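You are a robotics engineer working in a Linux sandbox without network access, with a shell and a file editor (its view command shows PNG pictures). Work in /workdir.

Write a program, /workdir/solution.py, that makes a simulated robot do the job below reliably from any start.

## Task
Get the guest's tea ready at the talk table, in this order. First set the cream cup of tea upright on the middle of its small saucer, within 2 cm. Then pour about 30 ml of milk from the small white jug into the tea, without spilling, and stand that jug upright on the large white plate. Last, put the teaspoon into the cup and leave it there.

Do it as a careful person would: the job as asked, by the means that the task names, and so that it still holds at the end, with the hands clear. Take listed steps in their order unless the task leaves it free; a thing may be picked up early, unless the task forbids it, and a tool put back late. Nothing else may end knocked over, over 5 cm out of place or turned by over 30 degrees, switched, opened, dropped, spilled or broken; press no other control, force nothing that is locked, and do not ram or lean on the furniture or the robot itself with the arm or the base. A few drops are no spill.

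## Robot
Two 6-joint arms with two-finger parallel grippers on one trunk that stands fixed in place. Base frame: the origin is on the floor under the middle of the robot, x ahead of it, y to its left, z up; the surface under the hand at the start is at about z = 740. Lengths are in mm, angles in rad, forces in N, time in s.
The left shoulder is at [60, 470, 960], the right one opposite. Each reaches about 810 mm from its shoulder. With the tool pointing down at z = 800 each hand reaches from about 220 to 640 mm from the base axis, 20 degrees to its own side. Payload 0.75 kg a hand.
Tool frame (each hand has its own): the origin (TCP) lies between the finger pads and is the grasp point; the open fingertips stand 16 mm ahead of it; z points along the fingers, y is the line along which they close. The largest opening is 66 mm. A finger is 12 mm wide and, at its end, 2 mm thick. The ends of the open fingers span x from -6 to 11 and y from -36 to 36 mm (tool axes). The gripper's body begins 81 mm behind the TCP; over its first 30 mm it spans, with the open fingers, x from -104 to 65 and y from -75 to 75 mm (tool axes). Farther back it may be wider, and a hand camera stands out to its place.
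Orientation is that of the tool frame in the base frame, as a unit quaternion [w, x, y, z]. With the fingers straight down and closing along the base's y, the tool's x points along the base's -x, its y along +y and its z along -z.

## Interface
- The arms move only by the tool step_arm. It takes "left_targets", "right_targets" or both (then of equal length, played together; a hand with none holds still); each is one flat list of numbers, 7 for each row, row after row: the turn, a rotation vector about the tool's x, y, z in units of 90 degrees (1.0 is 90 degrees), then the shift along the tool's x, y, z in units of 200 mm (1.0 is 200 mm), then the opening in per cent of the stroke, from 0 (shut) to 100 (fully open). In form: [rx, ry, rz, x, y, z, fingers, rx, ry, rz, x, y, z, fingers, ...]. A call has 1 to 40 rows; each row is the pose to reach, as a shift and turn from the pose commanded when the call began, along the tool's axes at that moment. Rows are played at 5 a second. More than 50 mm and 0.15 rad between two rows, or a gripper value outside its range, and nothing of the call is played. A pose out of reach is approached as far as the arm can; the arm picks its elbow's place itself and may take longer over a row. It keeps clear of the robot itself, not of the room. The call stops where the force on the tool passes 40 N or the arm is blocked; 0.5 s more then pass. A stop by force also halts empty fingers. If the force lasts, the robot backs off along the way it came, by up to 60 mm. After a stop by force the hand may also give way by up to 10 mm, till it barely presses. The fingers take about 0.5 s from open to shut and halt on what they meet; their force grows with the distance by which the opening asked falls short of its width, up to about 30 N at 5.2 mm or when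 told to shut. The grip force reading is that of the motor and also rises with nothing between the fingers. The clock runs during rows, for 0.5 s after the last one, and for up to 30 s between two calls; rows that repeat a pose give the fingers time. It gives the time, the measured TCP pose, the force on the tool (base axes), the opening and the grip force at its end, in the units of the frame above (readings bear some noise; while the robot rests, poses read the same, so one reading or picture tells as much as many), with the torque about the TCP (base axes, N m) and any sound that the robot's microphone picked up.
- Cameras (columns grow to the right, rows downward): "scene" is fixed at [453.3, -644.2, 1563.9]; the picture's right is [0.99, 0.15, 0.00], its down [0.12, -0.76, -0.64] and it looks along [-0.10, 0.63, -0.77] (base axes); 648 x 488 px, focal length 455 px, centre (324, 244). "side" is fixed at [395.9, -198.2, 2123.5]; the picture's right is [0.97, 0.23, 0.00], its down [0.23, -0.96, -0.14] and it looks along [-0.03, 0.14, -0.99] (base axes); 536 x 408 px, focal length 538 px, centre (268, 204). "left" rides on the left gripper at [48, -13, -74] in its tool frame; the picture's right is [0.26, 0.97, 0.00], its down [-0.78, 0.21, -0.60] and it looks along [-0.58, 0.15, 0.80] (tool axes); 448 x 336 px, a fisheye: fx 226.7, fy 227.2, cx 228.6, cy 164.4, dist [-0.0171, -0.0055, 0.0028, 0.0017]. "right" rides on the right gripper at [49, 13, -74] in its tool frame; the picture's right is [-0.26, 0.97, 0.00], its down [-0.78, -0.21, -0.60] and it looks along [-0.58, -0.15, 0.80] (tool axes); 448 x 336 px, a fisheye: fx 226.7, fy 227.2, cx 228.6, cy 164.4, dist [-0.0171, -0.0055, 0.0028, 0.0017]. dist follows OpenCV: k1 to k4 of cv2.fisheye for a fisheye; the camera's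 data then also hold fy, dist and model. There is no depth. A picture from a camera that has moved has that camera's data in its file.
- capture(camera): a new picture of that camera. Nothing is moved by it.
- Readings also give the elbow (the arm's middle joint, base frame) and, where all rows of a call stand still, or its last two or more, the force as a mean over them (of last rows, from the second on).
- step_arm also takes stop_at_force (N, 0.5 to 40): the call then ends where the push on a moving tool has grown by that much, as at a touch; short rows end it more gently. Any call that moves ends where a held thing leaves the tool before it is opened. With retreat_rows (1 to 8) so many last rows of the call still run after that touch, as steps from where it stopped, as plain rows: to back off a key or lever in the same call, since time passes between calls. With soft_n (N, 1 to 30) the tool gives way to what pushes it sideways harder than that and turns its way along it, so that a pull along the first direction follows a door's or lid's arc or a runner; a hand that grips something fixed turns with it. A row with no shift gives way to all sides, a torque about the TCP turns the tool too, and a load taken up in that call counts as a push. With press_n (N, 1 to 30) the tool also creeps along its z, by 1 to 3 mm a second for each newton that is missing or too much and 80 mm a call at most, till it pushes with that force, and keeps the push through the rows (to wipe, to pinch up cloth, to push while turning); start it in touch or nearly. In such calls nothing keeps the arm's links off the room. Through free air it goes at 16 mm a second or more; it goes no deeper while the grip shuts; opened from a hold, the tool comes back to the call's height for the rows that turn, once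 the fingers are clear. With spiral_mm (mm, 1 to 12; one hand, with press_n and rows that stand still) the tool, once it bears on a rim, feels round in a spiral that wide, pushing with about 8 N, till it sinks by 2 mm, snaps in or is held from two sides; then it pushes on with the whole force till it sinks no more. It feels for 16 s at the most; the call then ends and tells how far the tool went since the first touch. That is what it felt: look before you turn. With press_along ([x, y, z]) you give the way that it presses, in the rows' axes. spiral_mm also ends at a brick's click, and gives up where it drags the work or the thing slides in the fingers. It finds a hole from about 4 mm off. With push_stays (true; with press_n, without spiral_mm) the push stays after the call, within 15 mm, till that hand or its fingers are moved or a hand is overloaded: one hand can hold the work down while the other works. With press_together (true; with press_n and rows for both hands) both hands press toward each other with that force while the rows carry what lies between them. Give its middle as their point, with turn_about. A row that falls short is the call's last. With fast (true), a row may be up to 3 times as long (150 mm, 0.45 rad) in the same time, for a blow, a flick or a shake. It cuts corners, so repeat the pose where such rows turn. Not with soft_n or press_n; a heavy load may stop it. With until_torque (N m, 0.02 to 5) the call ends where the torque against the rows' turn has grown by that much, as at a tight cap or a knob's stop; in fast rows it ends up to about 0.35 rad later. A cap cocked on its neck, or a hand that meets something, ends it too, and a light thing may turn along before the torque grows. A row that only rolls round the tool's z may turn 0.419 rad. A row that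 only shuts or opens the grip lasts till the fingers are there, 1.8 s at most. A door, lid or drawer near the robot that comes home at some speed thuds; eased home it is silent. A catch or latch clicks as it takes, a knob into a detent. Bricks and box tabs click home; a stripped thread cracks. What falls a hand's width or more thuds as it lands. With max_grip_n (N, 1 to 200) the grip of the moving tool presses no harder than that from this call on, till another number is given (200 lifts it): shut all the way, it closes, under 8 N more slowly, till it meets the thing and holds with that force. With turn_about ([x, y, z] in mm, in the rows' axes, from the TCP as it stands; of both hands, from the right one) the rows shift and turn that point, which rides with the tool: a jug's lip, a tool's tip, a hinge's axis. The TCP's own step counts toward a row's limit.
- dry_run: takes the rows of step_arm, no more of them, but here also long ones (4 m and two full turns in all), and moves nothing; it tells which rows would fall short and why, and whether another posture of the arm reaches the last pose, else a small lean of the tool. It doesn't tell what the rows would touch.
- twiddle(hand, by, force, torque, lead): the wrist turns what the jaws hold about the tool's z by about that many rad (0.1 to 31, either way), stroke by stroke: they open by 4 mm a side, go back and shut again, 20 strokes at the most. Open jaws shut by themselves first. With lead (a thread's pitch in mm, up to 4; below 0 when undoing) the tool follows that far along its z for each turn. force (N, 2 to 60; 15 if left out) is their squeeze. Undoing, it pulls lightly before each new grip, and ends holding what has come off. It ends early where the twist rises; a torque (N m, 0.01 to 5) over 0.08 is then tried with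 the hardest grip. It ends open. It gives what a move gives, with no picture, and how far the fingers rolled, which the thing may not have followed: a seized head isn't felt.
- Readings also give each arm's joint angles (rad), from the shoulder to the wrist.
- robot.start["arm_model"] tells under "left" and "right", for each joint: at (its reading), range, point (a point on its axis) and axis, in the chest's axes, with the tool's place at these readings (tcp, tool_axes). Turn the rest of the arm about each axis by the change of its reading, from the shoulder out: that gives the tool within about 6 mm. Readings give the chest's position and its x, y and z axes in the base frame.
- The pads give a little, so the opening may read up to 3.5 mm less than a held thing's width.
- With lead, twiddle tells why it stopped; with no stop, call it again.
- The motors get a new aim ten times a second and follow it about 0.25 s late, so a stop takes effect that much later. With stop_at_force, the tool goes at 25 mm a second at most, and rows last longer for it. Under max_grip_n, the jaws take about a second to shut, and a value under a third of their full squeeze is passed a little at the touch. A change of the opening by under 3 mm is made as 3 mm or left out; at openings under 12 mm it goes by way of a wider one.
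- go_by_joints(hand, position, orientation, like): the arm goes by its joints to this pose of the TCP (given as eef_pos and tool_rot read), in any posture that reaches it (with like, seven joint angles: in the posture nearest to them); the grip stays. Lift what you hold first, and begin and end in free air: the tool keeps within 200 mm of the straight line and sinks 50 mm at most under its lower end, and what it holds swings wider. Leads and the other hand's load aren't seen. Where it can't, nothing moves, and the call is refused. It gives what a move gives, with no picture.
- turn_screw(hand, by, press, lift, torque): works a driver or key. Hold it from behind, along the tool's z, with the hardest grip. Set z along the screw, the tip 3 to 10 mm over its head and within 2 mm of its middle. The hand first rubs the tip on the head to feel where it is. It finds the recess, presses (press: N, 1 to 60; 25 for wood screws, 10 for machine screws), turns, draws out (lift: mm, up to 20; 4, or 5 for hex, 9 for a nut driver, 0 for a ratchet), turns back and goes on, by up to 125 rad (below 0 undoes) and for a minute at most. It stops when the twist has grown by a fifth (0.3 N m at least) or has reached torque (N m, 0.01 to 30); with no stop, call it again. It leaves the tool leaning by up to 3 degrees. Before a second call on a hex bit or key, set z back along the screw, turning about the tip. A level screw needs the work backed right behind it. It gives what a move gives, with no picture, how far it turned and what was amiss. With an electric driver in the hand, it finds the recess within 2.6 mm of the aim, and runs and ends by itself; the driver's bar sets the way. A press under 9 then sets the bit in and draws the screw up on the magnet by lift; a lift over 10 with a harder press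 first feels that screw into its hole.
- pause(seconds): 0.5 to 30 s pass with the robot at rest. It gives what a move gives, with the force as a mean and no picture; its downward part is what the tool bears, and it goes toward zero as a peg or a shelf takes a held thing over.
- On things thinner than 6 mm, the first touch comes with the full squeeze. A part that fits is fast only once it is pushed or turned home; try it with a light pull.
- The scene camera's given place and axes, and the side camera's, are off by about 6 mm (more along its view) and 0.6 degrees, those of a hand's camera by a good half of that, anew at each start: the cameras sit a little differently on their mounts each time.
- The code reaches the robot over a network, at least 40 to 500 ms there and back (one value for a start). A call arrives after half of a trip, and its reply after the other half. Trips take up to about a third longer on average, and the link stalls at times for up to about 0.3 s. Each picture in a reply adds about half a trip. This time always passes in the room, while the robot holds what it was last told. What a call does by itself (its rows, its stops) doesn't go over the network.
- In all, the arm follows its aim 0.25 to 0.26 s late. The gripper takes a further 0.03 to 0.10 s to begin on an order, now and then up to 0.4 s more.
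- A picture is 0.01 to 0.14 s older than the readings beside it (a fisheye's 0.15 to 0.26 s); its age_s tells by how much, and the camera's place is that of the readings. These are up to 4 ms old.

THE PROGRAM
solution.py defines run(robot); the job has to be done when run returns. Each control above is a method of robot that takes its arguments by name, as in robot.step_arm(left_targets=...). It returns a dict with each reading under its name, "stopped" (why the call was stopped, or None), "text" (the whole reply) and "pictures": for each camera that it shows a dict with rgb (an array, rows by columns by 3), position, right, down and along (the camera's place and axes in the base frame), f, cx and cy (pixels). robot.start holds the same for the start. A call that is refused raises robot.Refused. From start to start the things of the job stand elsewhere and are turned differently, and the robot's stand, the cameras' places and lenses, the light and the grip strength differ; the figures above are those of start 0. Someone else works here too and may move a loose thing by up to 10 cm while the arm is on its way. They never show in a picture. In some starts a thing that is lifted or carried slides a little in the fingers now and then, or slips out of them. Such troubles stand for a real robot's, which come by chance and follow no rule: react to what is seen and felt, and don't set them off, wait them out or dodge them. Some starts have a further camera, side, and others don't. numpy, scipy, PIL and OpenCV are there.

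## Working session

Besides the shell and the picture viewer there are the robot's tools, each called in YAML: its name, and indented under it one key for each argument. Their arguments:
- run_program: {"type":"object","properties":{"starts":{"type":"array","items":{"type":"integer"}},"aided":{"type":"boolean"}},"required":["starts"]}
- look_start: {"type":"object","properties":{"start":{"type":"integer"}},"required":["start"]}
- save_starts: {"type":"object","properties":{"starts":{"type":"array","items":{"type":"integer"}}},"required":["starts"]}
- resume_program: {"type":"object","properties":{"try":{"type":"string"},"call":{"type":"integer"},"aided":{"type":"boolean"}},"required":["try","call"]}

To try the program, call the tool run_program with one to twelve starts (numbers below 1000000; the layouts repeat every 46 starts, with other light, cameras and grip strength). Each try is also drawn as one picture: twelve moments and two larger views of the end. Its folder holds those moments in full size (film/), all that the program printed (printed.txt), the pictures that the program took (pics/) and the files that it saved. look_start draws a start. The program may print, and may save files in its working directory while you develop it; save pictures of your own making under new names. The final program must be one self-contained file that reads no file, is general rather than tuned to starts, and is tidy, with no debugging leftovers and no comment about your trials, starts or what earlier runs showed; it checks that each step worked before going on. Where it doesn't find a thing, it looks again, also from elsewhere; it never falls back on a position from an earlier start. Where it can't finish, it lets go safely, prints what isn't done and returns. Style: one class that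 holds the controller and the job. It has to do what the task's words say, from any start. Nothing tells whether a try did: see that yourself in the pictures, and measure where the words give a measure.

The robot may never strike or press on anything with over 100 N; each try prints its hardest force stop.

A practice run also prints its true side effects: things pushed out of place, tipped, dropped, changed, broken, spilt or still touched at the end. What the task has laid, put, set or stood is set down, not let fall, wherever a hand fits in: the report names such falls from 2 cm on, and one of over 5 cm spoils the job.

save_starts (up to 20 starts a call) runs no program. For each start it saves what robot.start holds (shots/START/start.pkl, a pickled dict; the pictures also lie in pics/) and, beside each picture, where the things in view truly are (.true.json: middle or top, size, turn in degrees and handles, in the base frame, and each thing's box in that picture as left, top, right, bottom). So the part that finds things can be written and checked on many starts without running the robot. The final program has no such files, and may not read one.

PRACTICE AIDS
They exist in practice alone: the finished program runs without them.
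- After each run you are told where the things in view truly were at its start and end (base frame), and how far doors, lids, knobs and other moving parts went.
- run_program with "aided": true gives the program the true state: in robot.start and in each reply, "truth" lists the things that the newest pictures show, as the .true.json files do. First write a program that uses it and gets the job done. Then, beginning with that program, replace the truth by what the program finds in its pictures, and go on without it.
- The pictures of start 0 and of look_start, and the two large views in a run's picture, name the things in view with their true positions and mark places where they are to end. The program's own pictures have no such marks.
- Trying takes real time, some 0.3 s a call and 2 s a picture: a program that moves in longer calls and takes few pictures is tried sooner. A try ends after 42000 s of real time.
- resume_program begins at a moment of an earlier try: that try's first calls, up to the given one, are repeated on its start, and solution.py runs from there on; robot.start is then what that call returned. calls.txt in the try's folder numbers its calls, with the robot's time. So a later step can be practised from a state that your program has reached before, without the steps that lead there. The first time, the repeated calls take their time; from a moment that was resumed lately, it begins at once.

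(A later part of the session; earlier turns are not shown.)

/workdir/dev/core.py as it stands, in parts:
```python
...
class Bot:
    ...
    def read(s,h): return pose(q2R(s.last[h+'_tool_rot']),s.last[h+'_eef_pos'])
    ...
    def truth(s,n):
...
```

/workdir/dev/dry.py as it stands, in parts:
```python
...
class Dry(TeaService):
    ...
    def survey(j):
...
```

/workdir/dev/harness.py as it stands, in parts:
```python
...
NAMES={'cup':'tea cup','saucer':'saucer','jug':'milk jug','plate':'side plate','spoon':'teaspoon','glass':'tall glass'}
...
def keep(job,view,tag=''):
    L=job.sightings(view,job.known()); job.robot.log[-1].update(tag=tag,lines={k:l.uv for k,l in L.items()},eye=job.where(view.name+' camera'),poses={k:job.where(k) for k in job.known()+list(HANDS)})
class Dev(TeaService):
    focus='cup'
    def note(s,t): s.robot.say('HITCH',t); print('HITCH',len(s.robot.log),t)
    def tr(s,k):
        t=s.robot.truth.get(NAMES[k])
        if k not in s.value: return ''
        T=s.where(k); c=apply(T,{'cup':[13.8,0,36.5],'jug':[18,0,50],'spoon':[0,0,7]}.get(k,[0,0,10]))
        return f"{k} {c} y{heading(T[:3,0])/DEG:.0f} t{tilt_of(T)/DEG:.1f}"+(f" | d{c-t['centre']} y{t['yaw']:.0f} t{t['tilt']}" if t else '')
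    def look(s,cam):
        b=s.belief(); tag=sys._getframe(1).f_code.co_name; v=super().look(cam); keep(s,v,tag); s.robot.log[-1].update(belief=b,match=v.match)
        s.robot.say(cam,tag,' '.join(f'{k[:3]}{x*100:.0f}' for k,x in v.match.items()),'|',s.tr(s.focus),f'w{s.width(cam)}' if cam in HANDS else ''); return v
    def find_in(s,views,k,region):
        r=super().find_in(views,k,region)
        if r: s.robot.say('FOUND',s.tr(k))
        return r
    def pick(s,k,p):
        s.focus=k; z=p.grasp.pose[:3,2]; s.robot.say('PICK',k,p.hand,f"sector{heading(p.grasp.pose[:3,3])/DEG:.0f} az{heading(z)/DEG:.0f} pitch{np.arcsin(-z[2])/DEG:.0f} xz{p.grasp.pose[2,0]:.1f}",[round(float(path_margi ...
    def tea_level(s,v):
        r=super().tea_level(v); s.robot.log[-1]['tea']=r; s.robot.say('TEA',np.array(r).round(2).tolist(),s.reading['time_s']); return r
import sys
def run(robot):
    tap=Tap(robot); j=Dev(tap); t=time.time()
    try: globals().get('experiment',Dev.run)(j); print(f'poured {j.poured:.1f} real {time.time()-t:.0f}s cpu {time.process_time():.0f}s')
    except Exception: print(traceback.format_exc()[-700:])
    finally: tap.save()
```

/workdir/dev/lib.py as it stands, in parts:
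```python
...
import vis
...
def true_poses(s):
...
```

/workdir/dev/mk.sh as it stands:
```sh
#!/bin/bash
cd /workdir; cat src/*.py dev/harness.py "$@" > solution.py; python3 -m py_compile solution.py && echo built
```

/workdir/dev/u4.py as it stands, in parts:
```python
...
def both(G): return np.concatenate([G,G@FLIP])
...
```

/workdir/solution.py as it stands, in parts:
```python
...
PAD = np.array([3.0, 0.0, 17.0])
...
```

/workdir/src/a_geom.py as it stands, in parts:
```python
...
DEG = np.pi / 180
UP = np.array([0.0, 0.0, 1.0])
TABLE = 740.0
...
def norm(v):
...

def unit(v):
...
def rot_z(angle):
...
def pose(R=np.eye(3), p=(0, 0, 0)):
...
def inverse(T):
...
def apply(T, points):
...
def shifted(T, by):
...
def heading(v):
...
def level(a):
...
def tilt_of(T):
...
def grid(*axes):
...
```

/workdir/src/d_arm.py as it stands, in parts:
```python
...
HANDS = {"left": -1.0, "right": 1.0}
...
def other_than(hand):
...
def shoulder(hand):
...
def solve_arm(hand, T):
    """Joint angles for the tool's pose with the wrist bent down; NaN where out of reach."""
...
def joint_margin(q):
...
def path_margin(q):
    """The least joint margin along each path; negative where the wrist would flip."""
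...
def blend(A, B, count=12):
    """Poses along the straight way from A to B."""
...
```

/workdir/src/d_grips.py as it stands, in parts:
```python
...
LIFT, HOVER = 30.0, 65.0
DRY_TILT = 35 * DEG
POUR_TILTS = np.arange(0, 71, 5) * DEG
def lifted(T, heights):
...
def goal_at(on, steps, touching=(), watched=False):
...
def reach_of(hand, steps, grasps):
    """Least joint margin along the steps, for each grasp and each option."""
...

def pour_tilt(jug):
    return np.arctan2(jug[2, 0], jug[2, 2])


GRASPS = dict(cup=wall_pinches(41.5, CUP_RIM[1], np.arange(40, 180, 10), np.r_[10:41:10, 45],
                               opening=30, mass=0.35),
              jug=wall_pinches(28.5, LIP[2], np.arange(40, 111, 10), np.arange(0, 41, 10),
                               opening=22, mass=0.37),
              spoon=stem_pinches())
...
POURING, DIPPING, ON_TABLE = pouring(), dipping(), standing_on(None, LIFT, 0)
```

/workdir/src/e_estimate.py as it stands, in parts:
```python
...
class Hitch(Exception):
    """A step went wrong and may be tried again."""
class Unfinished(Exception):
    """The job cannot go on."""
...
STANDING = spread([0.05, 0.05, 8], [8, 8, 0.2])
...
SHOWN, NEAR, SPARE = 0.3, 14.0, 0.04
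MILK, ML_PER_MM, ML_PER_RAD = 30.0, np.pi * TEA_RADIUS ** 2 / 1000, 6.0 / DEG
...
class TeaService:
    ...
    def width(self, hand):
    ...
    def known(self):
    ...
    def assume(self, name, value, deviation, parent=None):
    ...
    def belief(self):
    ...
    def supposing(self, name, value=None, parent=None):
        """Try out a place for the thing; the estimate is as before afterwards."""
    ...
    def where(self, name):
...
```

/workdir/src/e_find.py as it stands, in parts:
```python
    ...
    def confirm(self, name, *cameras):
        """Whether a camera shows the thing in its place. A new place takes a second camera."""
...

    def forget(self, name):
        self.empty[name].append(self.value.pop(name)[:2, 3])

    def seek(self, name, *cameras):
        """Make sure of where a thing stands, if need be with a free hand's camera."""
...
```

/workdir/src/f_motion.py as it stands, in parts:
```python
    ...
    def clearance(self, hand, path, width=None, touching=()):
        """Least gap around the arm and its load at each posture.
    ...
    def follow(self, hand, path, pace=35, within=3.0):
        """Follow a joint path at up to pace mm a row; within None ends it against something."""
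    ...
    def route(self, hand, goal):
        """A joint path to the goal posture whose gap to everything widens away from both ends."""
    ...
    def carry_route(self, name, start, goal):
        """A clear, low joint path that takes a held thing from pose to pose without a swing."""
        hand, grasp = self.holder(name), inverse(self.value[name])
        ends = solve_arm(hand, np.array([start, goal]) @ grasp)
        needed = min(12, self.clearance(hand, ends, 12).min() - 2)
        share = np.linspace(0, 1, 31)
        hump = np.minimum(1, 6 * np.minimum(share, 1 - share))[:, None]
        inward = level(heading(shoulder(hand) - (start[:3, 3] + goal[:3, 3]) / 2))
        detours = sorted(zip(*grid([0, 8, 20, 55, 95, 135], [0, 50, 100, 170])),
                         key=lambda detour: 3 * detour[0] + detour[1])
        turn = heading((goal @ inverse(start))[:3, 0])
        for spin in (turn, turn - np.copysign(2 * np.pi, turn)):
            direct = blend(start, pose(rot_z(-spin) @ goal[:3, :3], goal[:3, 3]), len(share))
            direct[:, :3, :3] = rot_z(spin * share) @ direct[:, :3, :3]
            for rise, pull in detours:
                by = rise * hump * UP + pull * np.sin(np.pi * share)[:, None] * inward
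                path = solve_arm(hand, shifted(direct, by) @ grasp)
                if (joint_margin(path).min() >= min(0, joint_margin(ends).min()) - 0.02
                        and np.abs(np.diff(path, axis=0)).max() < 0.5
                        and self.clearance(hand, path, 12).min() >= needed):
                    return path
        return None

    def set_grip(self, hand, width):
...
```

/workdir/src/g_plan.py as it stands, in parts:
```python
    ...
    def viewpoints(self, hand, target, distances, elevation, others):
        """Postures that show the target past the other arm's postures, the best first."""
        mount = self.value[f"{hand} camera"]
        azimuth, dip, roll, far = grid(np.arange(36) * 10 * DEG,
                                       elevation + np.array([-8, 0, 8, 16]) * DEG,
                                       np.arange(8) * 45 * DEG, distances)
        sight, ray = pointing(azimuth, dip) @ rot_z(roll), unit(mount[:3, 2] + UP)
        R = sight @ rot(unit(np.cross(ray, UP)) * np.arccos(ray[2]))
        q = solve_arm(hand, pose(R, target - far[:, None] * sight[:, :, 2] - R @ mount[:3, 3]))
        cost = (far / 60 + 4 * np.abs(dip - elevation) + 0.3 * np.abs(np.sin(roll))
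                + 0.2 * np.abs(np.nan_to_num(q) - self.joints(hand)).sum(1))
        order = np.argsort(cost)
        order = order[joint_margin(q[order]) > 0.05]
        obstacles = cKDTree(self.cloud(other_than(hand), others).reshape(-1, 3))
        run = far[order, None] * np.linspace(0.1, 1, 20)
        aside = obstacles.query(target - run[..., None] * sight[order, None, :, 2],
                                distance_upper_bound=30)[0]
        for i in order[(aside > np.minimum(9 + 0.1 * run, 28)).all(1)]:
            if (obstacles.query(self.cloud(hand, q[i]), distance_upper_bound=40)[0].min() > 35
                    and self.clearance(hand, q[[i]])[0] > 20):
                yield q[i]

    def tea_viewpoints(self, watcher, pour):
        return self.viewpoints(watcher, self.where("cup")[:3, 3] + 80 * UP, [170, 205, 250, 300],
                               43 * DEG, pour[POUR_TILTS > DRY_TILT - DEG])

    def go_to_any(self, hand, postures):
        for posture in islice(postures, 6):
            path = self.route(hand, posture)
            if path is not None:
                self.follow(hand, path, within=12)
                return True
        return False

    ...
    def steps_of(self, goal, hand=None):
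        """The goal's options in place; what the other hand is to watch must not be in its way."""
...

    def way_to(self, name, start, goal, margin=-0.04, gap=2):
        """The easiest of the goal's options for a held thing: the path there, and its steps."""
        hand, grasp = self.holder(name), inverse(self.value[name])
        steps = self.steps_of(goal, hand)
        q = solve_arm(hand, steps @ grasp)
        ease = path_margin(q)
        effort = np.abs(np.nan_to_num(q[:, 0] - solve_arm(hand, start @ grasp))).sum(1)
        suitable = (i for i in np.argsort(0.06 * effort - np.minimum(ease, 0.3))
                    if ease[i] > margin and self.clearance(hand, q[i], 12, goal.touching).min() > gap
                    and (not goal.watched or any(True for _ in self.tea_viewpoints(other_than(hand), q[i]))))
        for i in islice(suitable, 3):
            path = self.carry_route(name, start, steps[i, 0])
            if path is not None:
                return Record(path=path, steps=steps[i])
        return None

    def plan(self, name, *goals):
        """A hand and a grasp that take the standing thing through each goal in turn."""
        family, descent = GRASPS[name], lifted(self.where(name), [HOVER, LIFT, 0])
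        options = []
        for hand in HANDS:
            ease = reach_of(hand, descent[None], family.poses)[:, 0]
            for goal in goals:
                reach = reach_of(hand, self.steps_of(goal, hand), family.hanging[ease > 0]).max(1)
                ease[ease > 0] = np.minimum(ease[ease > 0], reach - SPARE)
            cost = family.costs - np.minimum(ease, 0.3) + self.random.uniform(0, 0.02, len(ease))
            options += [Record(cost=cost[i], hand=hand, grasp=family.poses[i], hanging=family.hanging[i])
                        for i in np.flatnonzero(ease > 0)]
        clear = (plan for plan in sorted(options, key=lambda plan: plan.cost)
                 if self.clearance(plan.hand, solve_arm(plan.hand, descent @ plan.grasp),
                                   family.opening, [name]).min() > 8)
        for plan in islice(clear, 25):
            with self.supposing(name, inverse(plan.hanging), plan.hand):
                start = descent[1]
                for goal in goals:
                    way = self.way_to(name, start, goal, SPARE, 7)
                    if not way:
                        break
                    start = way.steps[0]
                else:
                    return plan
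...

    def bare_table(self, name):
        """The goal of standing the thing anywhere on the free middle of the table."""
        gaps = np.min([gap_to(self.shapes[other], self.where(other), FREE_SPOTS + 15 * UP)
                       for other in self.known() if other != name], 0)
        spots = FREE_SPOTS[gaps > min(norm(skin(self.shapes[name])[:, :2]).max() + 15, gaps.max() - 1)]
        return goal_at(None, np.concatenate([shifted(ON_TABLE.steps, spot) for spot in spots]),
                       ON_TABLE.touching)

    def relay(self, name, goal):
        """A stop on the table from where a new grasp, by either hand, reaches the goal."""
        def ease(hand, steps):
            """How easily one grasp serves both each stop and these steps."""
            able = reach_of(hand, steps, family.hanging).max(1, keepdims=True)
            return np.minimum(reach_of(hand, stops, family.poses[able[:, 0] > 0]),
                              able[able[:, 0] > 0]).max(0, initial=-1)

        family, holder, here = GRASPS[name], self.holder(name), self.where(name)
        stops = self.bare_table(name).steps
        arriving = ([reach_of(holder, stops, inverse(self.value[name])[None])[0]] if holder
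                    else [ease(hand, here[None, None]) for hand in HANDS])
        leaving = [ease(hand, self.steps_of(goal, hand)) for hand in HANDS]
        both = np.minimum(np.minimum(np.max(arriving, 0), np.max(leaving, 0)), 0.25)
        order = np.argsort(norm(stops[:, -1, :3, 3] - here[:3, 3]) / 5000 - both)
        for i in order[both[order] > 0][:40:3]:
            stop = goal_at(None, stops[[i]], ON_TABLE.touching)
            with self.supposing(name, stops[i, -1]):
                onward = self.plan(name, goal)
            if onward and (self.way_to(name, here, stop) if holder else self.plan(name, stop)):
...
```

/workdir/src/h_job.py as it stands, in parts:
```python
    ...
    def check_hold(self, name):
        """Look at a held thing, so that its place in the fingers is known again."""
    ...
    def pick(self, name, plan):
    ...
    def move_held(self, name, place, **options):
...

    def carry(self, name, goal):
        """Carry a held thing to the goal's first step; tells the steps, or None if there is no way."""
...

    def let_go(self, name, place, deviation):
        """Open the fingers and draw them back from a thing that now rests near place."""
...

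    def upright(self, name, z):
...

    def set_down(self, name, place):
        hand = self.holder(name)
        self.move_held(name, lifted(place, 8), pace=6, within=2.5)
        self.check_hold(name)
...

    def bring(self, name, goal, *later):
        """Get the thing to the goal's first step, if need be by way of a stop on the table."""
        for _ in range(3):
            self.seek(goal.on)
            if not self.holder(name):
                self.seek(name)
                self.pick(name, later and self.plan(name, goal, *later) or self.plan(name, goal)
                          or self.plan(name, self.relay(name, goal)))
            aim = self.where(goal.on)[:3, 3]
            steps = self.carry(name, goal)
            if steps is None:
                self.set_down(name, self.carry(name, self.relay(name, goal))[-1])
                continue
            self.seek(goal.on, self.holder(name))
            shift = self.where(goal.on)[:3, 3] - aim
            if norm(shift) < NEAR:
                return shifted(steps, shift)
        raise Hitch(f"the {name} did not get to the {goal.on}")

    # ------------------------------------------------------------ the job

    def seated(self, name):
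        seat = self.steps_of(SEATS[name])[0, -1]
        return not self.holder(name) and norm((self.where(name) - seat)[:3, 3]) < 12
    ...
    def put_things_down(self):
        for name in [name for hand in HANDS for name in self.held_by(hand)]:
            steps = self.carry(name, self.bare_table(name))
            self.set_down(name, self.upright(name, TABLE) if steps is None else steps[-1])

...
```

```bash
cd /workdir && python3 - <<'EOF'
import re
def sub(f,a,b):
    s=open(f).read(); assert s.count(a)==1,(f,a,s.count(a)); open(f,'w').write(s.replace(a,b))
# carry routes: sideways detours both ways, and tell the rise
sub('src/f_motion.py','''        inward = level(heading(shoulder(hand) - (start[:3, 3] + goal[:3, 3]) / 2))
        detours = sorted(zip(*grid([0, 8, 20, 55, 95, 135], [0, 50, 100, 170])),
                         key=lambda detour: 3 * detour[0] + detour[1])
        turn = heading((goal @ inverse(start))[:3, 0])
        for spin in (turn, turn - np.copysign(2 * np.pi, turn)):
            direct = blend(start, pose(rot_z(-spin) @ goal[:3, :3], goal[:3, 3]), len(share))
            direct[:, :3, :3] = rot_z(spin * share) @ direct[:, :3, :3]
            for rise, pull in detours:
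                by = rise * hump * UP + pull * np.sin(np.pi * share)[:, None] * inward
                path = solve_arm(hand, shifted(direct, by) @ grasp)
                if (joint_margin(path).min() >= min(0, joint_margin(ends).min()) - 0.02
                        and np.abs(np.diff(path, axis=0)).max() < 0.5
                        and self.clearance(hand, path, 12).min() >= needed):
                    return path
        return None
''','''        bow = np.outer(np.sin(np.pi * share), level(heading((goal - start)[:3, 3]) + np.pi / 2))
        detours = sorted(zip(*grid([0, 8, 20, 55, 95, 135], [0, -40, 40, -90, 90, -150, 150])),
                         key=lambda detour: 5 * detour[0] + abs(detour[1]))
        turn = heading((goal @ inverse(start))[:3, 0])
        for spin in (turn, turn - np.copysign(2 * np.pi, turn)):
            direct = blend(start, pose(rot_z(-spin) @ goal[:3, :3], goal[:3, 3]), len(share))
            direct[:, :3, :3] = rot_z(spin * share) @ direct[:, :3, :3]
            for rise, aside in detours:
                path = solve_arm(hand, shifted(direct, rise * hump * UP + aside * bow) @ grasp)
                if (joint_margin(path).min() >= min(0, joint_margin(ends).min()) - 0.02
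                        and np.abs(np.diff(path, axis=0)).max() < 0.5
                        and self.clearance(hand, path, 12).min() >= needed):
                    return Record(path=path, risk=max(rise - 20, 0))
        return None
''')
sub('src/f_motion.py','''"""A clear, low joint path that takes a held thing from pose to pose without a swing."""''','''"""A clear joint path for a held thing from pose to pose; its risk grows with its height."""''')
s=open('src/g_plan.py').read()
i=s.index('    def way_to('); j=s.index('    def bare_table(')
s=s[:i]+'''    def way_to(self, name, start, goal, margin=-0.04, gap=2):
        """The easiest of the goal's options for a held thing: the path there, and its steps."""
        def ways():
            for i in np.argsort(0.06 * effort - np.minimum(ease, 0.3)):
                if ease[i] <= margin or self.clearance(hand, q[i], 12, goal.touching).min() <= gap:
                    continue
                watch = next(self.tea_viewpoints(other_than(hand), q[i]), None) if goal.watched else None
                if watch or not goal.watched:
                    way = self.carry_route(name, start, steps[i, 0])
                    yield way and Record(path=way.path, steps=steps[i],
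                                         risk=way.risk + (watch.risk if watch else 0))

        hand, grasp = self.holder(name), inverse(self.value[name])
        steps = self.steps_of(goal, hand)
        q = solve_arm(hand, steps @ grasp)
        ease = path_margin(q)
        effort = np.abs(np.nan_to_num(q[:, 0] - solve_arm(hand, start @ grasp))).sum(1)
        return safest(ways(), 4)

    def plan(self, name, *goals):
        """A hand and a grasp that take the standing thing through each goal in turn."""
        def tried(plan):
            with self.supposing(name, inverse(plan.hanging), plan.hand):
                start, plan.risk = descent[1], 0
                for goal in goals:
                    way = self.way_to(name, start, goal, SPARE, 7)
                    if not way:
                        return None
                    start, plan.risk = way.steps[0], plan.risk + way.risk
            return plan

        family, descent = GRASPS[name], lifted(self.where(name), [HOVER, LIFT, 0])
        options = []
        for hand in HANDS:
            ease = reach_of(hand, descent[None], family.poses)[:, 0]
            for goal in goals:
                reach = reach_of(hand, self.steps_of(goal, hand), family.hanging[ease > 0]).max(1)
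                ease[ease > 0] = np.minimum(ease[ease > 0], reach - SPARE)
            cost = family.costs - np.minimum(ease, 0.3) + self.random.uniform(0, 0.02, len(ease))
            options += [Record(cost=cost[i], hand=hand, grasp=family.poses[i], hanging=family.hanging[i])
                        for i in np.flatnonzero(ease > 0)]
        return safest((tried(plan) for plan in sorted(options, key=lambda plan: plan.cost)
                       if self.clearance(plan.hand, solve_arm(plan.hand, descent @ plan.grasp),
                                         family.opening, [name]).min() > 8), 30)

'''+s[j:]
i=s.index('        for i in order[both[order] > 0]')
s=s[:i]+'''        best = safest(map(tried, order[both[order] > 0][::3]), 12)
        if not best:
            raise Unfinished(f"no hand can take the {name} to the {goal.on}")
        return best
'''
s=s.replace('''        family, holder, here = GRASPS[name], self.holder(name), self.where(name)
''','''        def tried(i):
            stop = goal_at(None, stops[[i]], ON_TABLE.touching)
            with self.supposing(name, stops[i, -1]):
                onward = self.plan(name, goal)
            there = onward and (self.way_to(name, here, stop) if holder else self.plan(name, stop))
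            if there:
                there.risk += onward.risk
            return there

        family, holder, here = GRASPS[name], self.holder(name), self.where(name)
''').replace('''"""A stop on the table from where a new grasp, by either hand, reaches the goal."""''','''"""The way, or else the plan, to a stop on the table from where a new grasp reaches the goal."""''')
s=s.replace("yield q[i]\n","yield Record(posture=q[i], risk=max(far[i] - 250, 0) / 3)\n")
s=s.replace('''        return self.viewpoints(watcher, self.where("cup")[:3, 3] + 80 * UP, [170, 205, 250, 300],
                               43 * DEG, pour[POUR_TILTS > DRY_TILT - DEG])''','''        return self.viewpoints(watcher, self.where("cup")[:3, 3] + 80 * UP,
                               [170, 205, 250, 300, 360, 430], 43 * DEG,
                               pour[POUR_TILTS > DRY_TILT - DEG])''')
s=s.replace('''    def go_to_any(self, hand, postures):
        for posture in islice(postures, 6):
            path = self.route(hand, posture)''','''    def go_to_any(self, hand, viewpoints):
        for viewpoint in islice(viewpoints, 6):
            path = self.route(hand, viewpoint.posture)''')
open('src/g_plan.py','w').write(s)
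sub('src/d_grips.py','''def pour_tilt(jug):''','''def safest(options, count):
    """The first of so many options that has no risk, or else the least risky one."""
    best = None
    for option in filter(None, islice(options, count)):
        if not best or option.risk < best.risk:
            best = option
        if not best.risk:
            break
    return best


def pour_tilt(jug):''')
s=open('src/h_job.py').read()
i=s.index('    def carry('); j=s.index('    def let_go(')
s=s[:i]+'''    def carry(self, name, way):
        self.follow(self.holder(name), way.path, pace=14)
        self.check_hold(name)

'''+s[j:]
i=s.index('    def set_down('); j=s.index('        self.move_held(name, lifted(place, 8)')
i=s.index('    def bring('); j=s.index('    # ------------------------------------------------------------ the job')
s=s[:i]+'''    def bring(self, name, goal, *later):
        """Get the thing to the goal's first step, if need be by way of a stop on the table."""
        for _ in range(4):
            self.seek(goal.on)
            if not self.holder(name):
                self.seek(name)
                self.pick(name, later and self.plan(name, goal, *later) or self.plan(name, goal)
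                          or self.relay(name, goal))
            self.look_around()
            aim, way = self.where(goal.on)[:3, 3], self.way_to(name, self.where(name), goal)
            if not way:
                way = self.relay(name, goal)
                self.carry(name, way)
                self.set_down(name, way.steps[-1])
                continue
            self.carry(name, way)
            self.seek(goal.on, self.holder(name))
            shift = self.where(goal.on)[:3, 3] - aim
            if norm(shift) < NEAR:
                return shifted(way.steps, shift)
        raise Hitch(f"the {name} did not get to the {goal.on}")

'''+s[j:]
s=s.replace('''            steps = self.carry(name, self.bare_table(name))
            self.set_down(name, self.upright(name, TABLE) if steps is None else steps[-1])''','''            way = self.way_to(name, self.where(name), self.bare_table(name))
            if way:
                self.carry(name, way)
            self.set_down(name, way.steps[-1] if way else self.upright(name, TABLE))''')
open('src/h_job.py','w').write(s)
sub('src/e_find.py','''    def forget(self, name):''','''    def look_around(self):
        """Catch up with whatever has been moved on the table."""
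        for name in self.known():
            if name != "glass" and not self.holder(name):
                self.confirm(name, *self.fixed)

    def forget(self, name):''')
EOF
export OMP_NUM_THREADS=1; cd dev; (timeout 560 python3 dry.py "range(0,18)" > d1.txt 2>&1 &  timeout 560 python3 dry.py "range(18,36)" > d2.txt 2>&1; wait); cat d1.txt d2.txt
```

```text
0 0 cup:l60 jug:r80 watch250/43 m0.06 side-80 spoon:r90 top42 247s cpu4 
1 0 cup:l60 jug:r60 jug:r70 watch170/43 m0.19 side-120 spoon:r80 top42 333s cpu4 
2 0 cup:l70 jug:r60 watch170/43 m-0.03 side-110 spoon:l90 top41 247s cpu3 
3 0 cup:l60 jug:r80 watch170/43 m0.28 side-120 spoon:r80 top42 255s cpu1 
4 0 cup:l50 jug:r50 watch170/43 m0.11 side-135 spoon:l90 top36 252s cpu2 
5 0 cup:l50 jug:r60 jug:l70 watch205/43 m0.06 side100 jug:r50 spoon:r90 top38 406s cpu7 
6 0 cup:r60 jug:r70 watch250/35 m0.17 side-150 spoon:r90 top35 237s cpu2 
7 0 cup:l70 cup:r50 top31 145s cpu9 Not done, as no hand can take the jug to the cup: pour 30 ml of milk i
8 0 cup:l50 jug:r90 watch300/35 m0.18 side-80 spoon:r90 top35 238s cpu2 
9 0 cup:l60 jug:r80 jug:l70 watch205/43 m0.26 side105 jug:r60 spoon:l70 top42 404s cpu5 
10 0 cup:l50 jug:r80 jug:l60 watch170/43 m0.15 side125 jug:r50 spoon:r90 top36 379s cpu4 
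11 0 cup:l70 jug:r50 jug:r70 watch170/43 m0.26 side-120 spoon:l80 top42 284s cpu3 
12 0 cup:l70 jug:r60 jug:l50 watch250/43 m0.16 side140 spoon:l90 top42 324s cpu3 
13 0 cup:l60 jug:r70 watch170/43 m0.10 side-120 spoon:l80 top42 241s cpu1 
14 0 cup:r60 jug:r70 watch170/43 m0.37 side-120 spoon:r90 top35 231s cpu1 
15 0 cup:l50 jug:r60 jug:l70 watch170/43 m0.14 side120 jug:r70 spoon:l80 top42 397s cpu4 
16 0 cup:l60 jug:r60 jug:l70 watch170/43 m0.20 side120 jug:r50 spoon:l80 top38 389s cpu8 
17 0 cup:l50 jug:r80 watch205/43 m0.26 side-90 spoon:r80 top42 235s cpu1 
18 0 cup:l60 jug:r70 watch170/43 m0.37 side-120 spoon:r90 top42 233s cpu2 
19 0 cup:l80 jug:r80 jug:l50 watch170/43 m0.35 side105 spoon:l80 top38 342s cpu4 
20 0 cup:l60 jug:r60 jug:l80 watch170/43 m0.30 side120 jug:r50 spoon:l90 top38 354s cpu20 
21 0 cup:l60 jug:r70 watch170/43 m0.30 side-135 spoon:r80 top36 216s cpu1 
22 0 cup:l60 jug:r80 jug:l70 watch205/43 m0.17 side105 jug:r50 spoon:l90 top42 359s cpu4 
23 0 cup:l70 jug:r70 watch170/43 m0.35 side-100 spoon:l80 top42 255s cpu1 
24 0 cup:l80 jug:r60 jug:l60 watch205/43 m0.41 side135 jug:r60 spoon:l90 top42 362s cpu3 
25 0 cup:l70 jug:r70 watch170/43 m0.32 side-120 spoon:r80 top38 222s cpu1 
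26 0 cup:l60 jug:r70 watch170/43 m0.11 side-120 spoon:l80 top42 255s cpu1 
27 0 cup:l70 jug:r70 watch170/43 m0.12 side-120 spoon:l90 top42 240s cpu2 
28 0 cup:l60 jug:r80 watch170/43 m0.31 side-120 spoon:r76 top42 240s cpu2 
29 0 cup:l60 jug:r70 watch170/43 m0.35 side-120 spoon:r90 top42 241s cpu1 
30 0 cup:r60 jug:r80 watch205/43 m0.25 side-85 spoon:r90 top41 235s cpu1 
31 0 cup:l60 jug:r50 jug:r50 watch170/43 m0.14 side-115 spoon:r80 top42 313s cpu4 
32 0 cup:l60 jug:r70 watch170/43 m0.19 side-125 spoon:r80 top42 255s cpu1 
33 0 cup:l60 jug:r80 watch205/43 m0.37 side-80 spoon:l90 top42 239s cpu1 
34 0 cup:l60 jug:r70 watch205/43 m0.10 side-90 spoon:l80 top42 257s cpu2 
35 0 cup:l60 jug:r80 jug:r50 watch170/43 m0.17 side-135 spoon:l90 top42 282s cpu15 
```

```bash
cd /workdir/dev && export OMP_NUM_THREADS=1 && cat > w6.py <<'EOF'
from dry import *
class D(Dry):
    def relay(j,n,goal):
        if goal.watched:
            print({k:j.where(k)[:2,3].round().tolist() for k in j.known()},'handle',heading(j.where('cup')[:3,0])/DEG)
            for h in HANDS:
                st=j.steps_of(goal,h); fam=GRASPS[n]; r=reach_of(h,st,fam.hanging)
                print(h,r.max().round(2),(r.max(1)>0).sum())
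                for g,i in list(zip(*np.unravel_index(np.argsort(-r.ravel())[:400:14],r.shape))):
                    if r[g,i]<0: break
                    with j.supposing(n,inverse(fam.hanging[g]),h):
                        q=solve_arm(h,st[i]@fam.hanging[g]); w=next(j.tea_viewpoints(other_than(h),q),None)
                        print(f' g{g} head{heading(st[i,-1,:3,0])/DEG:.0f} start{heading(st[i,0,:3,0])/DEG:.0f} m{r[g,i]:.2f} clear{j.clearance(h,q,12).min():.0f}',w and w.risk,'stops',(reach_of(h,j.bare_table(n).steps,fam.poses[[g]])>0).sum())
        return super().relay(n,goal)
for s in eval(sys.argv[1]): print('--',s); D(s,0).run()
EOF
python3 w6.py "[7]"
```

```text
-- 7
{'cup': [611.0, -60.0], 'saucer': [611.0, -60.0], 'jug': [620.0, -245.0], 'plate': [387.0, -261.0], 'spoon': [336.0, -24.0], 'glass': [744.0, -129.0]} handle -14.999999999999995
left -9.0 0
right 0.14 53
 g164 head75 start75 m0.14 clear10 None stops 70
 g164 head90 start90 m0.09 clear10 None stops 70
 g57 head75 start75 m0.06 clear10 None stops 44
 g122 head0 start0 m0.05 clear-32 0.0 stops 49
 g65 head60 start60 m0.03 clear-3 None stops 61
 g200 head75 start75 m0.01 clear-1 None stops 72
Not done, as no hand can take the jug to the cup: pour 30 ml of milk into the tea; stand the jug on the plate; put the spoon into the cup.
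```

```bash
cd /workdir/dev && export OMP_NUM_THREADS=1 && cat > w7.py <<'EOF'
from dry import *
print(' '.join(f"{s}:({true_poses(s)['saucer'][0,3]:.0f},{true_poses(s)['saucer'][1,3]:.0f})" for s in range(36)))
j=Dry(7,0); j.survey(); 
for k in('spoon','plate','glass'): j.value.pop(k)
def feas(x,y,fam,goal):
    j.assume('cup',pose(rot_z(np.pi/2),[x,y,745]),STANDING); j.assume('saucer',pose(p=[x,y,740]),STANDING); best=(-1,'')
    for h in HANDS:
        st=j.steps_of(goal,h); r=reach_of(h,st,fam.hanging); n=0
        for g,i in zip(*np.unravel_index(np.argsort(-r.ravel())[:600],r.shape)):
            if r[g,i]<max(best[0],-.04): break
            with j.supposing('jug',inverse(fam.hanging[g]),h):
                q=solve_arm(h,st[i]@fam.hanging[g])
                if j.clearance(h,q,12).min()<7: continue
                n+=1
                if n>40: break
                w=next(j.tea_viewpoints(other_than(h),q),None)
                if w: best=(r[g,i],f'{h[0]}{r[g,i]*100:3.0f}/{w.risk:2.0f}'); break
    return best[1] or '  --   '
if __name__=='__main__':
  for x in(640,610,580,550,520):
    print(x,' '.join(feas(x,y,GRASPS['jug'],POURING) for y in range(120,-181,-30)),flush=True)
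EOF
timeout 550 python3 w7.py
```

```text
0:(475,-15) 1:(512,31) 2:(442,17) 3:(503,-10) 4:(550,-30) 5:(549,-27) 6:(517,-113) 7:(611,-60) 8:(517,-46) 9:(517,20) 10:(573,25) 11:(436,5) 12:(554,89) 13:(552,21) 14:(468,-115) 15:(583,26) 16:(451,-73) 17:(514,-56) 18:(426,-61) 19:(477,145) 20:(504,19) 21:(479,-62) 22:(582,43) 23:(440,-22) 24:(534,154) 25:(405,-29) 26:(553,19) 27:(508,56) 28:(498,-32) 29:(429,-84) 30:(452,-59) 31:(500,19) 32:(470,-29) 33:(436,-37) 34:(538,24) 35:(511,10)
640 l 15/ 0 l  8/ 0 l  2/ 0   --      --      --    r  8/ 0 r  9/ 0 r 18/ 0 r 21/ 0 r 25/ 0
610 l 21/ 0 l 15/ 0 l 12/ 0 l  2/ 0 r  1/ 0 r 10/ 0 r 12/ 0 r 20/ 0 r 23/ 0 r 29/ 0 r 33/ 0
580 l 27/ 0 l 22/17 l 15/ 0 l 16/ 0 r  9/ 0 r 17/ 0 r 23/ 0 r 26/ 0 r 31/ 0 r 36/ 0 r 41/17
550 l 32/ 0 l 29/ 0 l 25/ 0 l 20/ 0 r 17/ 0 r 22/ 0 r 28/ 0 r 34/ 0 r 41/ 0 r 46/ 0 r 50/ 0
520 l 42/ 0 l 37/ 0 l 32/ 0 l 27/ 0 r 21/ 0 r 29/ 0 r 35/ 0 r 43/ 0 r 50/ 0 r 55/ 0 r 55/ 0
```

```bash
cd /workdir/dev && export OMP_NUM_THREADS=1 && cat > w8.py <<'EOF'
from dry import *
import lib
j=Dry(7,0); j.survey(); j.value.pop('jug')
def table(fam,goal,hy):
    j.assume('cup',pose(rot_z(hy*DEG),[611,-60,745]),STANDING); h='right'
    st=j.steps_of(goal,h); r=reach_of(h,st,fam.hanging); seen={}
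    for g,i in zip(*np.unravel_index(np.argsort(-r.ravel())[:1500],r.shape)):
        if r[g,i]<-.1: break
        hd=int(round(heading(st[i,-1,:3,0])/DEG))
        if hd in seen and seen[hd][0]: continue
        with j.supposing('jug',inverse(fam.hanging[g]),h):
            q=solve_arm(h,st[i]@fam.hanging[g]); c=j.clearance(h,q,12)
            if c.min()<5: seen.setdefault(hd,(0,f'blocked m{r[g,i]:.2f} c{c.min():.0f}@{c.argmin()}')); continue
            w=[next(j.viewpoints('left',j.where('cup')[:3,3]+80*UP,[170,205,250,300,360,430],e*DEG,q[7:n]),None) for e,n in((43,15),(35,15),(43,14),(35,14),(35,13))]
            P=fam.poses[g]; seen[hd]=(1,f'm{r[g,i]:.2f}@{joint_margin(q).argmin()} c{c.min():.0f}@{c.argmin()} sector{heading(apply(P,PAD))/DEG:.0f} z{P[:3,2]} xz{P[2,0]:.1f} start{heading(st[i,0,:3,3]-j.where("cup")[:3,3])/DEG:.0f} watch{[x and int(x.risk) for x in w]}')
    for k in sorted(seen): print(k,seen[k][1])
table(GRASPS['jug'],POURING,-15); print(); table(GRASPS['jug'],POURING,-150)
EOF
timeout 550 python3 w8.py
```

```text
-45 blocked m-0.02 c-33@0
-30 blocked m0.08 c-34@7
-15 blocked m0.12 c-35@6
0 blocked m0.13 c-32@5
15 blocked m0.06 c-31@5
30 blocked m-0.03 c-43@0
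45 blocked m-0.04 c-9@14
60 m-0.00@0 c8@14 sector106 z[ 0.16  0.06 -0.98] xz0.2 start150 watch[None, None, None, None, None]
75 m0.14@7 c10@8 sector53 z[ 0.3  -0.17 -0.94] xz-0.3 start165 watch[None, 16, None, 16, 16]
90 m0.12@7 c10@8 sector43 z[ 0.26 -0.22 -0.94] xz-0.3 start180 watch[None, 0, None, 0, 0]

-45 blocked m-0.02 c-33@0
-30 blocked m0.08 c-34@7
-15 blocked m0.12 c-35@6
0 blocked m0.13 c-32@5
15 blocked m0.06 c-31@5
30 blocked m-0.03 c-43@0
45 blocked m-0.04 c-9@14
60 blocked m0.06 c-3@12
75 m0.10@10 c10@8 sector43 z[ 0.26 -0.22 -0.94] xz-0.3 start165 watch[None, 16, None, 16, 16]
90 m0.12@7 c8@14 sector43 z[ 0.26 -0.22 -0.94] xz-0.3 start180 watch[None, 0, None, 0, 0]
```

```bash
cd /workdir && export OMP_NUM_THREADS=1 && sed -i 's/elevation + np.array(\[-8, 0, 8, 16\]) \* DEG,/elevation + np.arange(-16, 17, 8) * DEG,/' src/g_plan.py && python3 - <<'EOF'
s=open('dev/harness.py').read()
i=s.index('class Dev(TeaService):'); j=s.index('import sys\n')
s=s[:i]+'''class Dev(TeaService):
    focus='cup'
    def say(s,*a): s.robot.say(*a)
    def tr(s,k):
        t=s.robot.truth.get(NAMES[k])
        if k not in s.value: return ''
        T=s.where(k); c=apply(T,{'cup':[13.8,0,36.5],'jug':[18,0,50],'spoon':[0,0,7]}.get(k,[0,0,10]))
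        return f"{k} {c} y{heading(T[:3,0])/DEG:.0f} t{tilt_of(T)/DEG:.1f}"+(f" | d{c-t['centre']} y{t['yaw']:.0f} t{t['tilt']}" if t else '')
    def look(s,cam,after=0.5):
        if cam in s.views: return s.views[cam]
        b=s.belief(); tag=sys._getframe(1).f_code.co_name
        if tag=='<listcomp>' or tag=='<genexpr>': tag=sys._getframe(2).f_code.co_name
        v=super().look(cam,after); keep(s,v,tag); s.robot.log[-1].update(belief=b,match=dict(v.match))
        s.say(cam,tag,' '.join(f'{k[:3]}{x*100:.0f}' for k,x in v.match.items()),'|',s.tr(s.focus),f'w{s.width(cam)}' if cam in HANDS else ''); return v
    def find_in(s,views,k,*a):
        r=super().find_in(views,k,*a)
        if r: s.say('FOUND',[v.name for v in views],[round(float(v.match[k]),2) for v in views],s.tr(k))
        return r
    def forget(s,k): s.say('FORGET',s.tr(k)); super().forget(k)
    def vantage(s,*a): r=super().vantage(*a); s.say('VANTAGE',a,r); return r
    def relay(s,k,g): s.say('RELAY',k); return super().relay(k,g)
    def carry(s,k,w): s.say('CARRY',k,w.steps[0,:3,3],f'risk{w.risk:.0f}'); return super().carry(k,w)
    def pick(s,k,p):
        s.focus=k; z=p.grasp[:3,2]; s.say('PICK',k,p.hand,f"sector{heading(apply(p.grasp,PAD))/DEG:.0f} az{heading(z)/DEG:.0f} pitch{np.arcsin(-z[2])/DEG:.0f} xz{p.grasp[2,0]:.1f} risk{p.risk:.0f}"); return super().pick(k,p)
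    def tea_level(s,v,eye):
        s.robot.log[-1]['tea_eye']=eye; r=super().tea_level(v,eye); s.say(f"TEA {r:.2f} ml{(r-(s.tea_before or r))*ML_PER_MM:.1f} tilt{pour_tilt(s.where('jug'))/DEG:.1f} far{norm(eye[:3,3]-80*UP):.0f} el{np.arcsin(unit(eye[:3,3]-80*UP)[2])/DEG:.0f} t{s.reading['time_s']}"); return r
    def attempt(s,step):
        def f():
            try: return step()
            except Hitch as e: s.say('HITCH',e); print('HITCH',len(s.robot.log),e); raise
        return super().attempt(f)
'''+s[j:]
open('dev/harness.py','w').write(s)
EOF
cd dev; timeout 500 python3 dry.py "[7,1,5,9,16,20]"; ./mk.sh
```

```text
7 0 cup:l70 cup:r50 jug:r70 jug:r70 watch300/27 m0.14 side-65 spoon:r90 top42 380s cpu4 
1 0 cup:l60 jug:r70 watch300/27 m0.11 side-70 spoon:r90 top38 272s cpu2 
5 0 cup:l50 jug:r70 watch300/27 m0.23 side-70 spoon:r90 top42 247s cpu2 
9 0 cup:l60 jug:r80 watch300/27 m0.10 side-70 spoon:l70 top42 273s cpu3 
16 0 cup:l60 jug:r70 watch250/27 m0.13 side-70 spoon:l80 top42 247s cpu2 
20 0 cup:l60 jug:r80 watch300/35 m0.16 side-80 spoon:l90 top42 239s cpu3 
built
```

run_program:
  starts: [4,12]
  aided: true

```text
start 4: the program ran to its end; ended at 427 s after 161 calls; force stops 9, the hardest at 40 N; side effects: none; picture: runs/014_start4/film.png
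truly, at the start (base frame, mm): tea cup middle [579.0, 150.0, 777.0], turned -90.0 degrees; saucer middle [550.0, -30.0, 751.0], turned 37.0 degrees; milk jug middle [616.0, -289.0, 790.0], turned 153.0 degrees; side plate middle [393.0, -308.0, 750.0], turned -157.0 degrees; teaspoon middle [340.0, 65.0, 747.0], turned -74.0 degrees; mixed whites fan deck cover middle [407.0, 415.0, 747.0], turned to 0.0 degrees (shut 0.0, open 360.0); salt colour leaf middle [407.0, 415.0, 747.0], turned to 0.0 degrees (shut 0.0, open 360.0); snow colour leaf middle [407.0, 415.0, 746.0], turned to 0.0 degrees (shut 0.0, open 360.0); chalk colour leaf middle [407.0, 415.0, 744.0], turned to 0.0 degrees (shut 0.0, open 360.0); almond colour leaf middle [407.0, 415.0, 743.0], turned to 0.0 degrees (shut 0.0, open 360.0); oat milk colour leaf middle [407.0, 415.0, 742.0], turned to 0.0 degrees (shut 0.0, open 360.0); mixed whites fan deck middle [407.0, 415.0, 745.0], turned -180.0 degrees; paper colour leaf middle [524.0, 351.0, 743.0], turned to 0.0 degrees (shut 0.0, open 360.0); dove colour leaf middle [536.0, 338.0, 742.0], turned to 0.0 degrees (shut 0.0, open 360.0); cool whites fan deck cover middle [517.0, 368.0, 743.0], turned to 0.0 degrees (shut 0.0, open 360.0); mist colour leaf middle [550.0, 328.0, 742.0], turned to 0.0 degrees (shut 0.0, open 360.0)
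truly, at the end (base frame, mm): tea cup middle [539.0, -46.0, 782.0], turned -147.0 degrees; saucer middle [550.0, -30.0, 751.0], turned 37.0 degrees; milk jug middle [370.0, -46.0, 790.0], turned 119.0 degrees; side plate middle [393.0, -308.0, 750.0], turned -157.0 degrees; teaspoon middle [340.0, 65.0, 747.0], turned -74.0 degrees; flyer middle [373.0, -563.0, 760.0], its own corners [[322.0, -457.0, 760.0], [319.0, -667.0, 760.0], [424.0, -669.0, 760.0], [427.0, -459.0, 760.0]], 100% lying open; flyer middle [385.0, -566.0, 760.0], its own corners [[330.0, -462.0, 760.0], [335.0, -672.0, 760.0], [440.0, -670.0, 760.0], [435.0, -460.0, 760.0]], 100% lying open; banded flyer bundle middle [367.0, -562.0, 750.0], turned -89.0 degrees; oat milk colour leaf middle [372.0, 526.0, 741.0], turned to -0.0 degrees (shut 0.0, open 360.0); linen colour leaf middle [379.0, 543.0, 742.0], turned to -0.0 degrees (shut 0.0, open 360.0); ivory colour leaf middle [370.0, 507.0, 741.0], turned to -0.0 degrees (shut 0.0, open 360.0); butter colour leaf middle [392.0, 558.0, 742.0], turned to -0.0 degrees (shut 0.0, open 360.0); almond colour leaf middle [411.0, 569.0, 742.0], turned to -0.0 degrees (shut 0.0, open 360.0); paint pot lid middle [513.0, -757.0, 969.0], turned -110.0 degrees; shell colour leaf middle [433.0, 573.0, 742.0], turned to -0.0 degrees (shut 0.0, open 360.0); paint pot lid middle [561.0, -681.0, 969.0], turned -96.0 degrees
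truly, parts that move: mixed whites fan deck cover turns from 0 (shut) to 360 (open) degrees: 0 at the start, 0 to 0 on the way, 0 at the end; salt colour leaf turns from 0 (shut) to 360 (open) degrees: 0 at the start, 0 to 0 on the way, 0 at the end; snow colour leaf turns from 0 (shut) to 360 (open) degrees: 0 at the start, 0 to 0 on the way, 0 at the end; chalk colour leaf turns from 0 (shut) to 360 (open) degrees: 0 at the start, 0 to 0 on the way, 0 at the end; almond colour leaf turns from 0 (shut) to 360 (open) degrees: 0 at the start, 0 to 0 on the way, -0 at the end; oat milk colour leaf turns from 0 (shut) to 360 (open) degrees: 0 at the start, 0 to 0 on the way, -0 at the end; paper colour leaf turns from 0 (shut) to 360 (open) degrees: 0 at the start, 0 to 0 on the way, 0 at the end; dove colour leaf turns from 0 (shut) to 360 (open) degrees: 0 at the start, 0 to 0 on the way, 0 at the end
HITCH 12 the cup is not where it was seen
HITCH 101 the right arm stopped: stopped in row 3 (right hand): the force on the tool passed its limit at 40 N (the readings are from after the stop); the commanded pose is now the measured one
HITCH 106 the right arm stopped: stopped in row 4 (right hand): the force on the tool passed its limit at 40 N (the readings are from after the stop); the commanded pose is now the measured one
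HITCH 131 the right arm stopped: stopped in row 5 (right hand): the force on the tool passed its limit at 40 N (the readings are from after the stop); the commanded pose is now the measured one
HITCH 136 the right arm stopped: stopped in row 6 (right hand): the force on the tool passed its limit at 40 N (the readings are from after the stop); the commanded pose is now the measured one
HITCH 141 the right arm stopped: stopped in row 6 (right hand): the force on the tool passed its limit at 40 N (the readings are from after the stop); the commanded pose is now the measured one
HITCH 142 the right arm stopped: stopped in row 4 (right hand): the force on the tool passed its limit at 40 N (the readings are from after the stop); the commanded pose is now the measured one
HITCH 143 the right arm stopped: stopped in row 5 (right hand): the force on the tool passed its limit at 40 N (the readings are from after the stop); the commanded pose is now the measured one
HITCH 144 the right arm stopped: stopped in row 4 (right hand): the force on the tool passed its limit at 40 N (the readings are from after the stop); the commanded pose is now the measured one
Not done, as the right arm stopped: stopped in row 6 (right hand): the force on the tool passed its limit at 40 N (the readings are from after the stop); the commanded pose is now the measured one: pour 30 ml of milk into the tea; stand the jug on the plate; put the spoon into the cup.
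poured 0.0 real 668s cpu 51s

start 12: the program ran to its end; ended at 593 s after 242 calls; force stops 0; side effects: none; picture: runs/014_start12/film.png
truly, at the start (base frame, mm): tea cup middle [320.0, 244.0, 777.0], turned -90.0 degrees; saucer middle [554.0, 89.0, 751.0], turned -23.0 degrees; milk jug middle [561.0, -110.0, 790.0], turned 95.0 degrees; side plate middle [368.0, -160.0, 750.0], turned 161.0 degrees; teaspoon middle [304.0, 23.0, 747.0], turned -25.0 degrees; tall glass middle [696.0, -86.0, 815.0], turned -90.0 degrees
truly, at the end (base frame, mm): tea cup middle [563.0, 100.0, 782.0], turned 61.0 degrees; saucer middle [554.0, 89.0, 751.0], turned -23.0 degrees; milk jug middle [386.0, -159.0, 796.0], turned -2.0 degrees; side plate middle [368.0, -160.0, 750.0], turned 161.0 degrees; teaspoon middle [570.0, 64.0, 806.0], turned 120.0 degrees; paint pot lid middle [463.0, -707.0, 969.0], turned -110.0 degrees; paint pot lid middle [511.0, -631.0, 969.0], turned -96.0 degrees; paint pot middle [463.0, -707.0, 937.0], turned -110.0 degrees; paint pot middle [511.0, -631.0, 937.0], turned -96.0 degrees; flyer middle [323.0, -513.0, 760.0], its own corners [[272.0, -407.0, 760.0], [269.0, -617.0, 760.0], [374.0, -619.0, 760.0], [377.0, -409.0, 760.0]], 100% lying open; flyer middle [335.0, -516.0, 760.0], its own corners [[280.0, -412.0, 760.0], [285.0, -622.0, 760.0], [390.0, -620.0, 760.0], [385.0, -410.0, 760.0]], 100% lying open; paint pot lid middle [486.0, -672.0, 889.0], turned -109.0 degrees; paint pot lid middle [440.0, -743.0, 889.0], turned -98.0 degrees; banded flyer bundle middle [317.0, -512.0, 750.0], turned -90.0 degrees; ivory colour leaf middle [320.0, 557.0, 741.0], turned to -0.0 degrees (shut 0.0, open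 360.0); paint pot lid middle [529.0, -601.0, 889.0], turned -92.0 degrees
truly, parts that move: ivory colour leaf turns from 0 (shut) to 360 (open) degrees: -0 at the start, -0 to -0 on the way, -0 at the end; oat milk colour leaf turns from 0 (shut) to 360 (open) degrees: -0 at the start, -0 to -0 on the way, -0 at the end; linen colour leaf turns from 0 (shut) to 360 (open) degrees: -0 at the start, -0 to -0 on the way, -0 at the end; butter colour leaf turns from 0 (shut) to 360 (open) degrees: -0 at the start, -0 to -0 on the way, -0 at the end; almond colour leaf turns from 0 (shut) to 360 (open) degrees: -0 at the start, -0 to -0 on the way, -0 at the end; mixed whites fan deck cover turns from 0 (shut) to 360 (open) degrees: 0 at the start, 0 to 0 on the way, 0 at the end; salt colour leaf turns from 0 (shut) to 360 (open) degrees: 0 at the start, 0 to 0 on the way, 0 at the end; snow colour leaf turns from 0 (shut) to 360 (open) degrees: 0 at the start, 0 to 0 on the way, -0 at the end
poured 25.1 real 1171s cpu 60s
```

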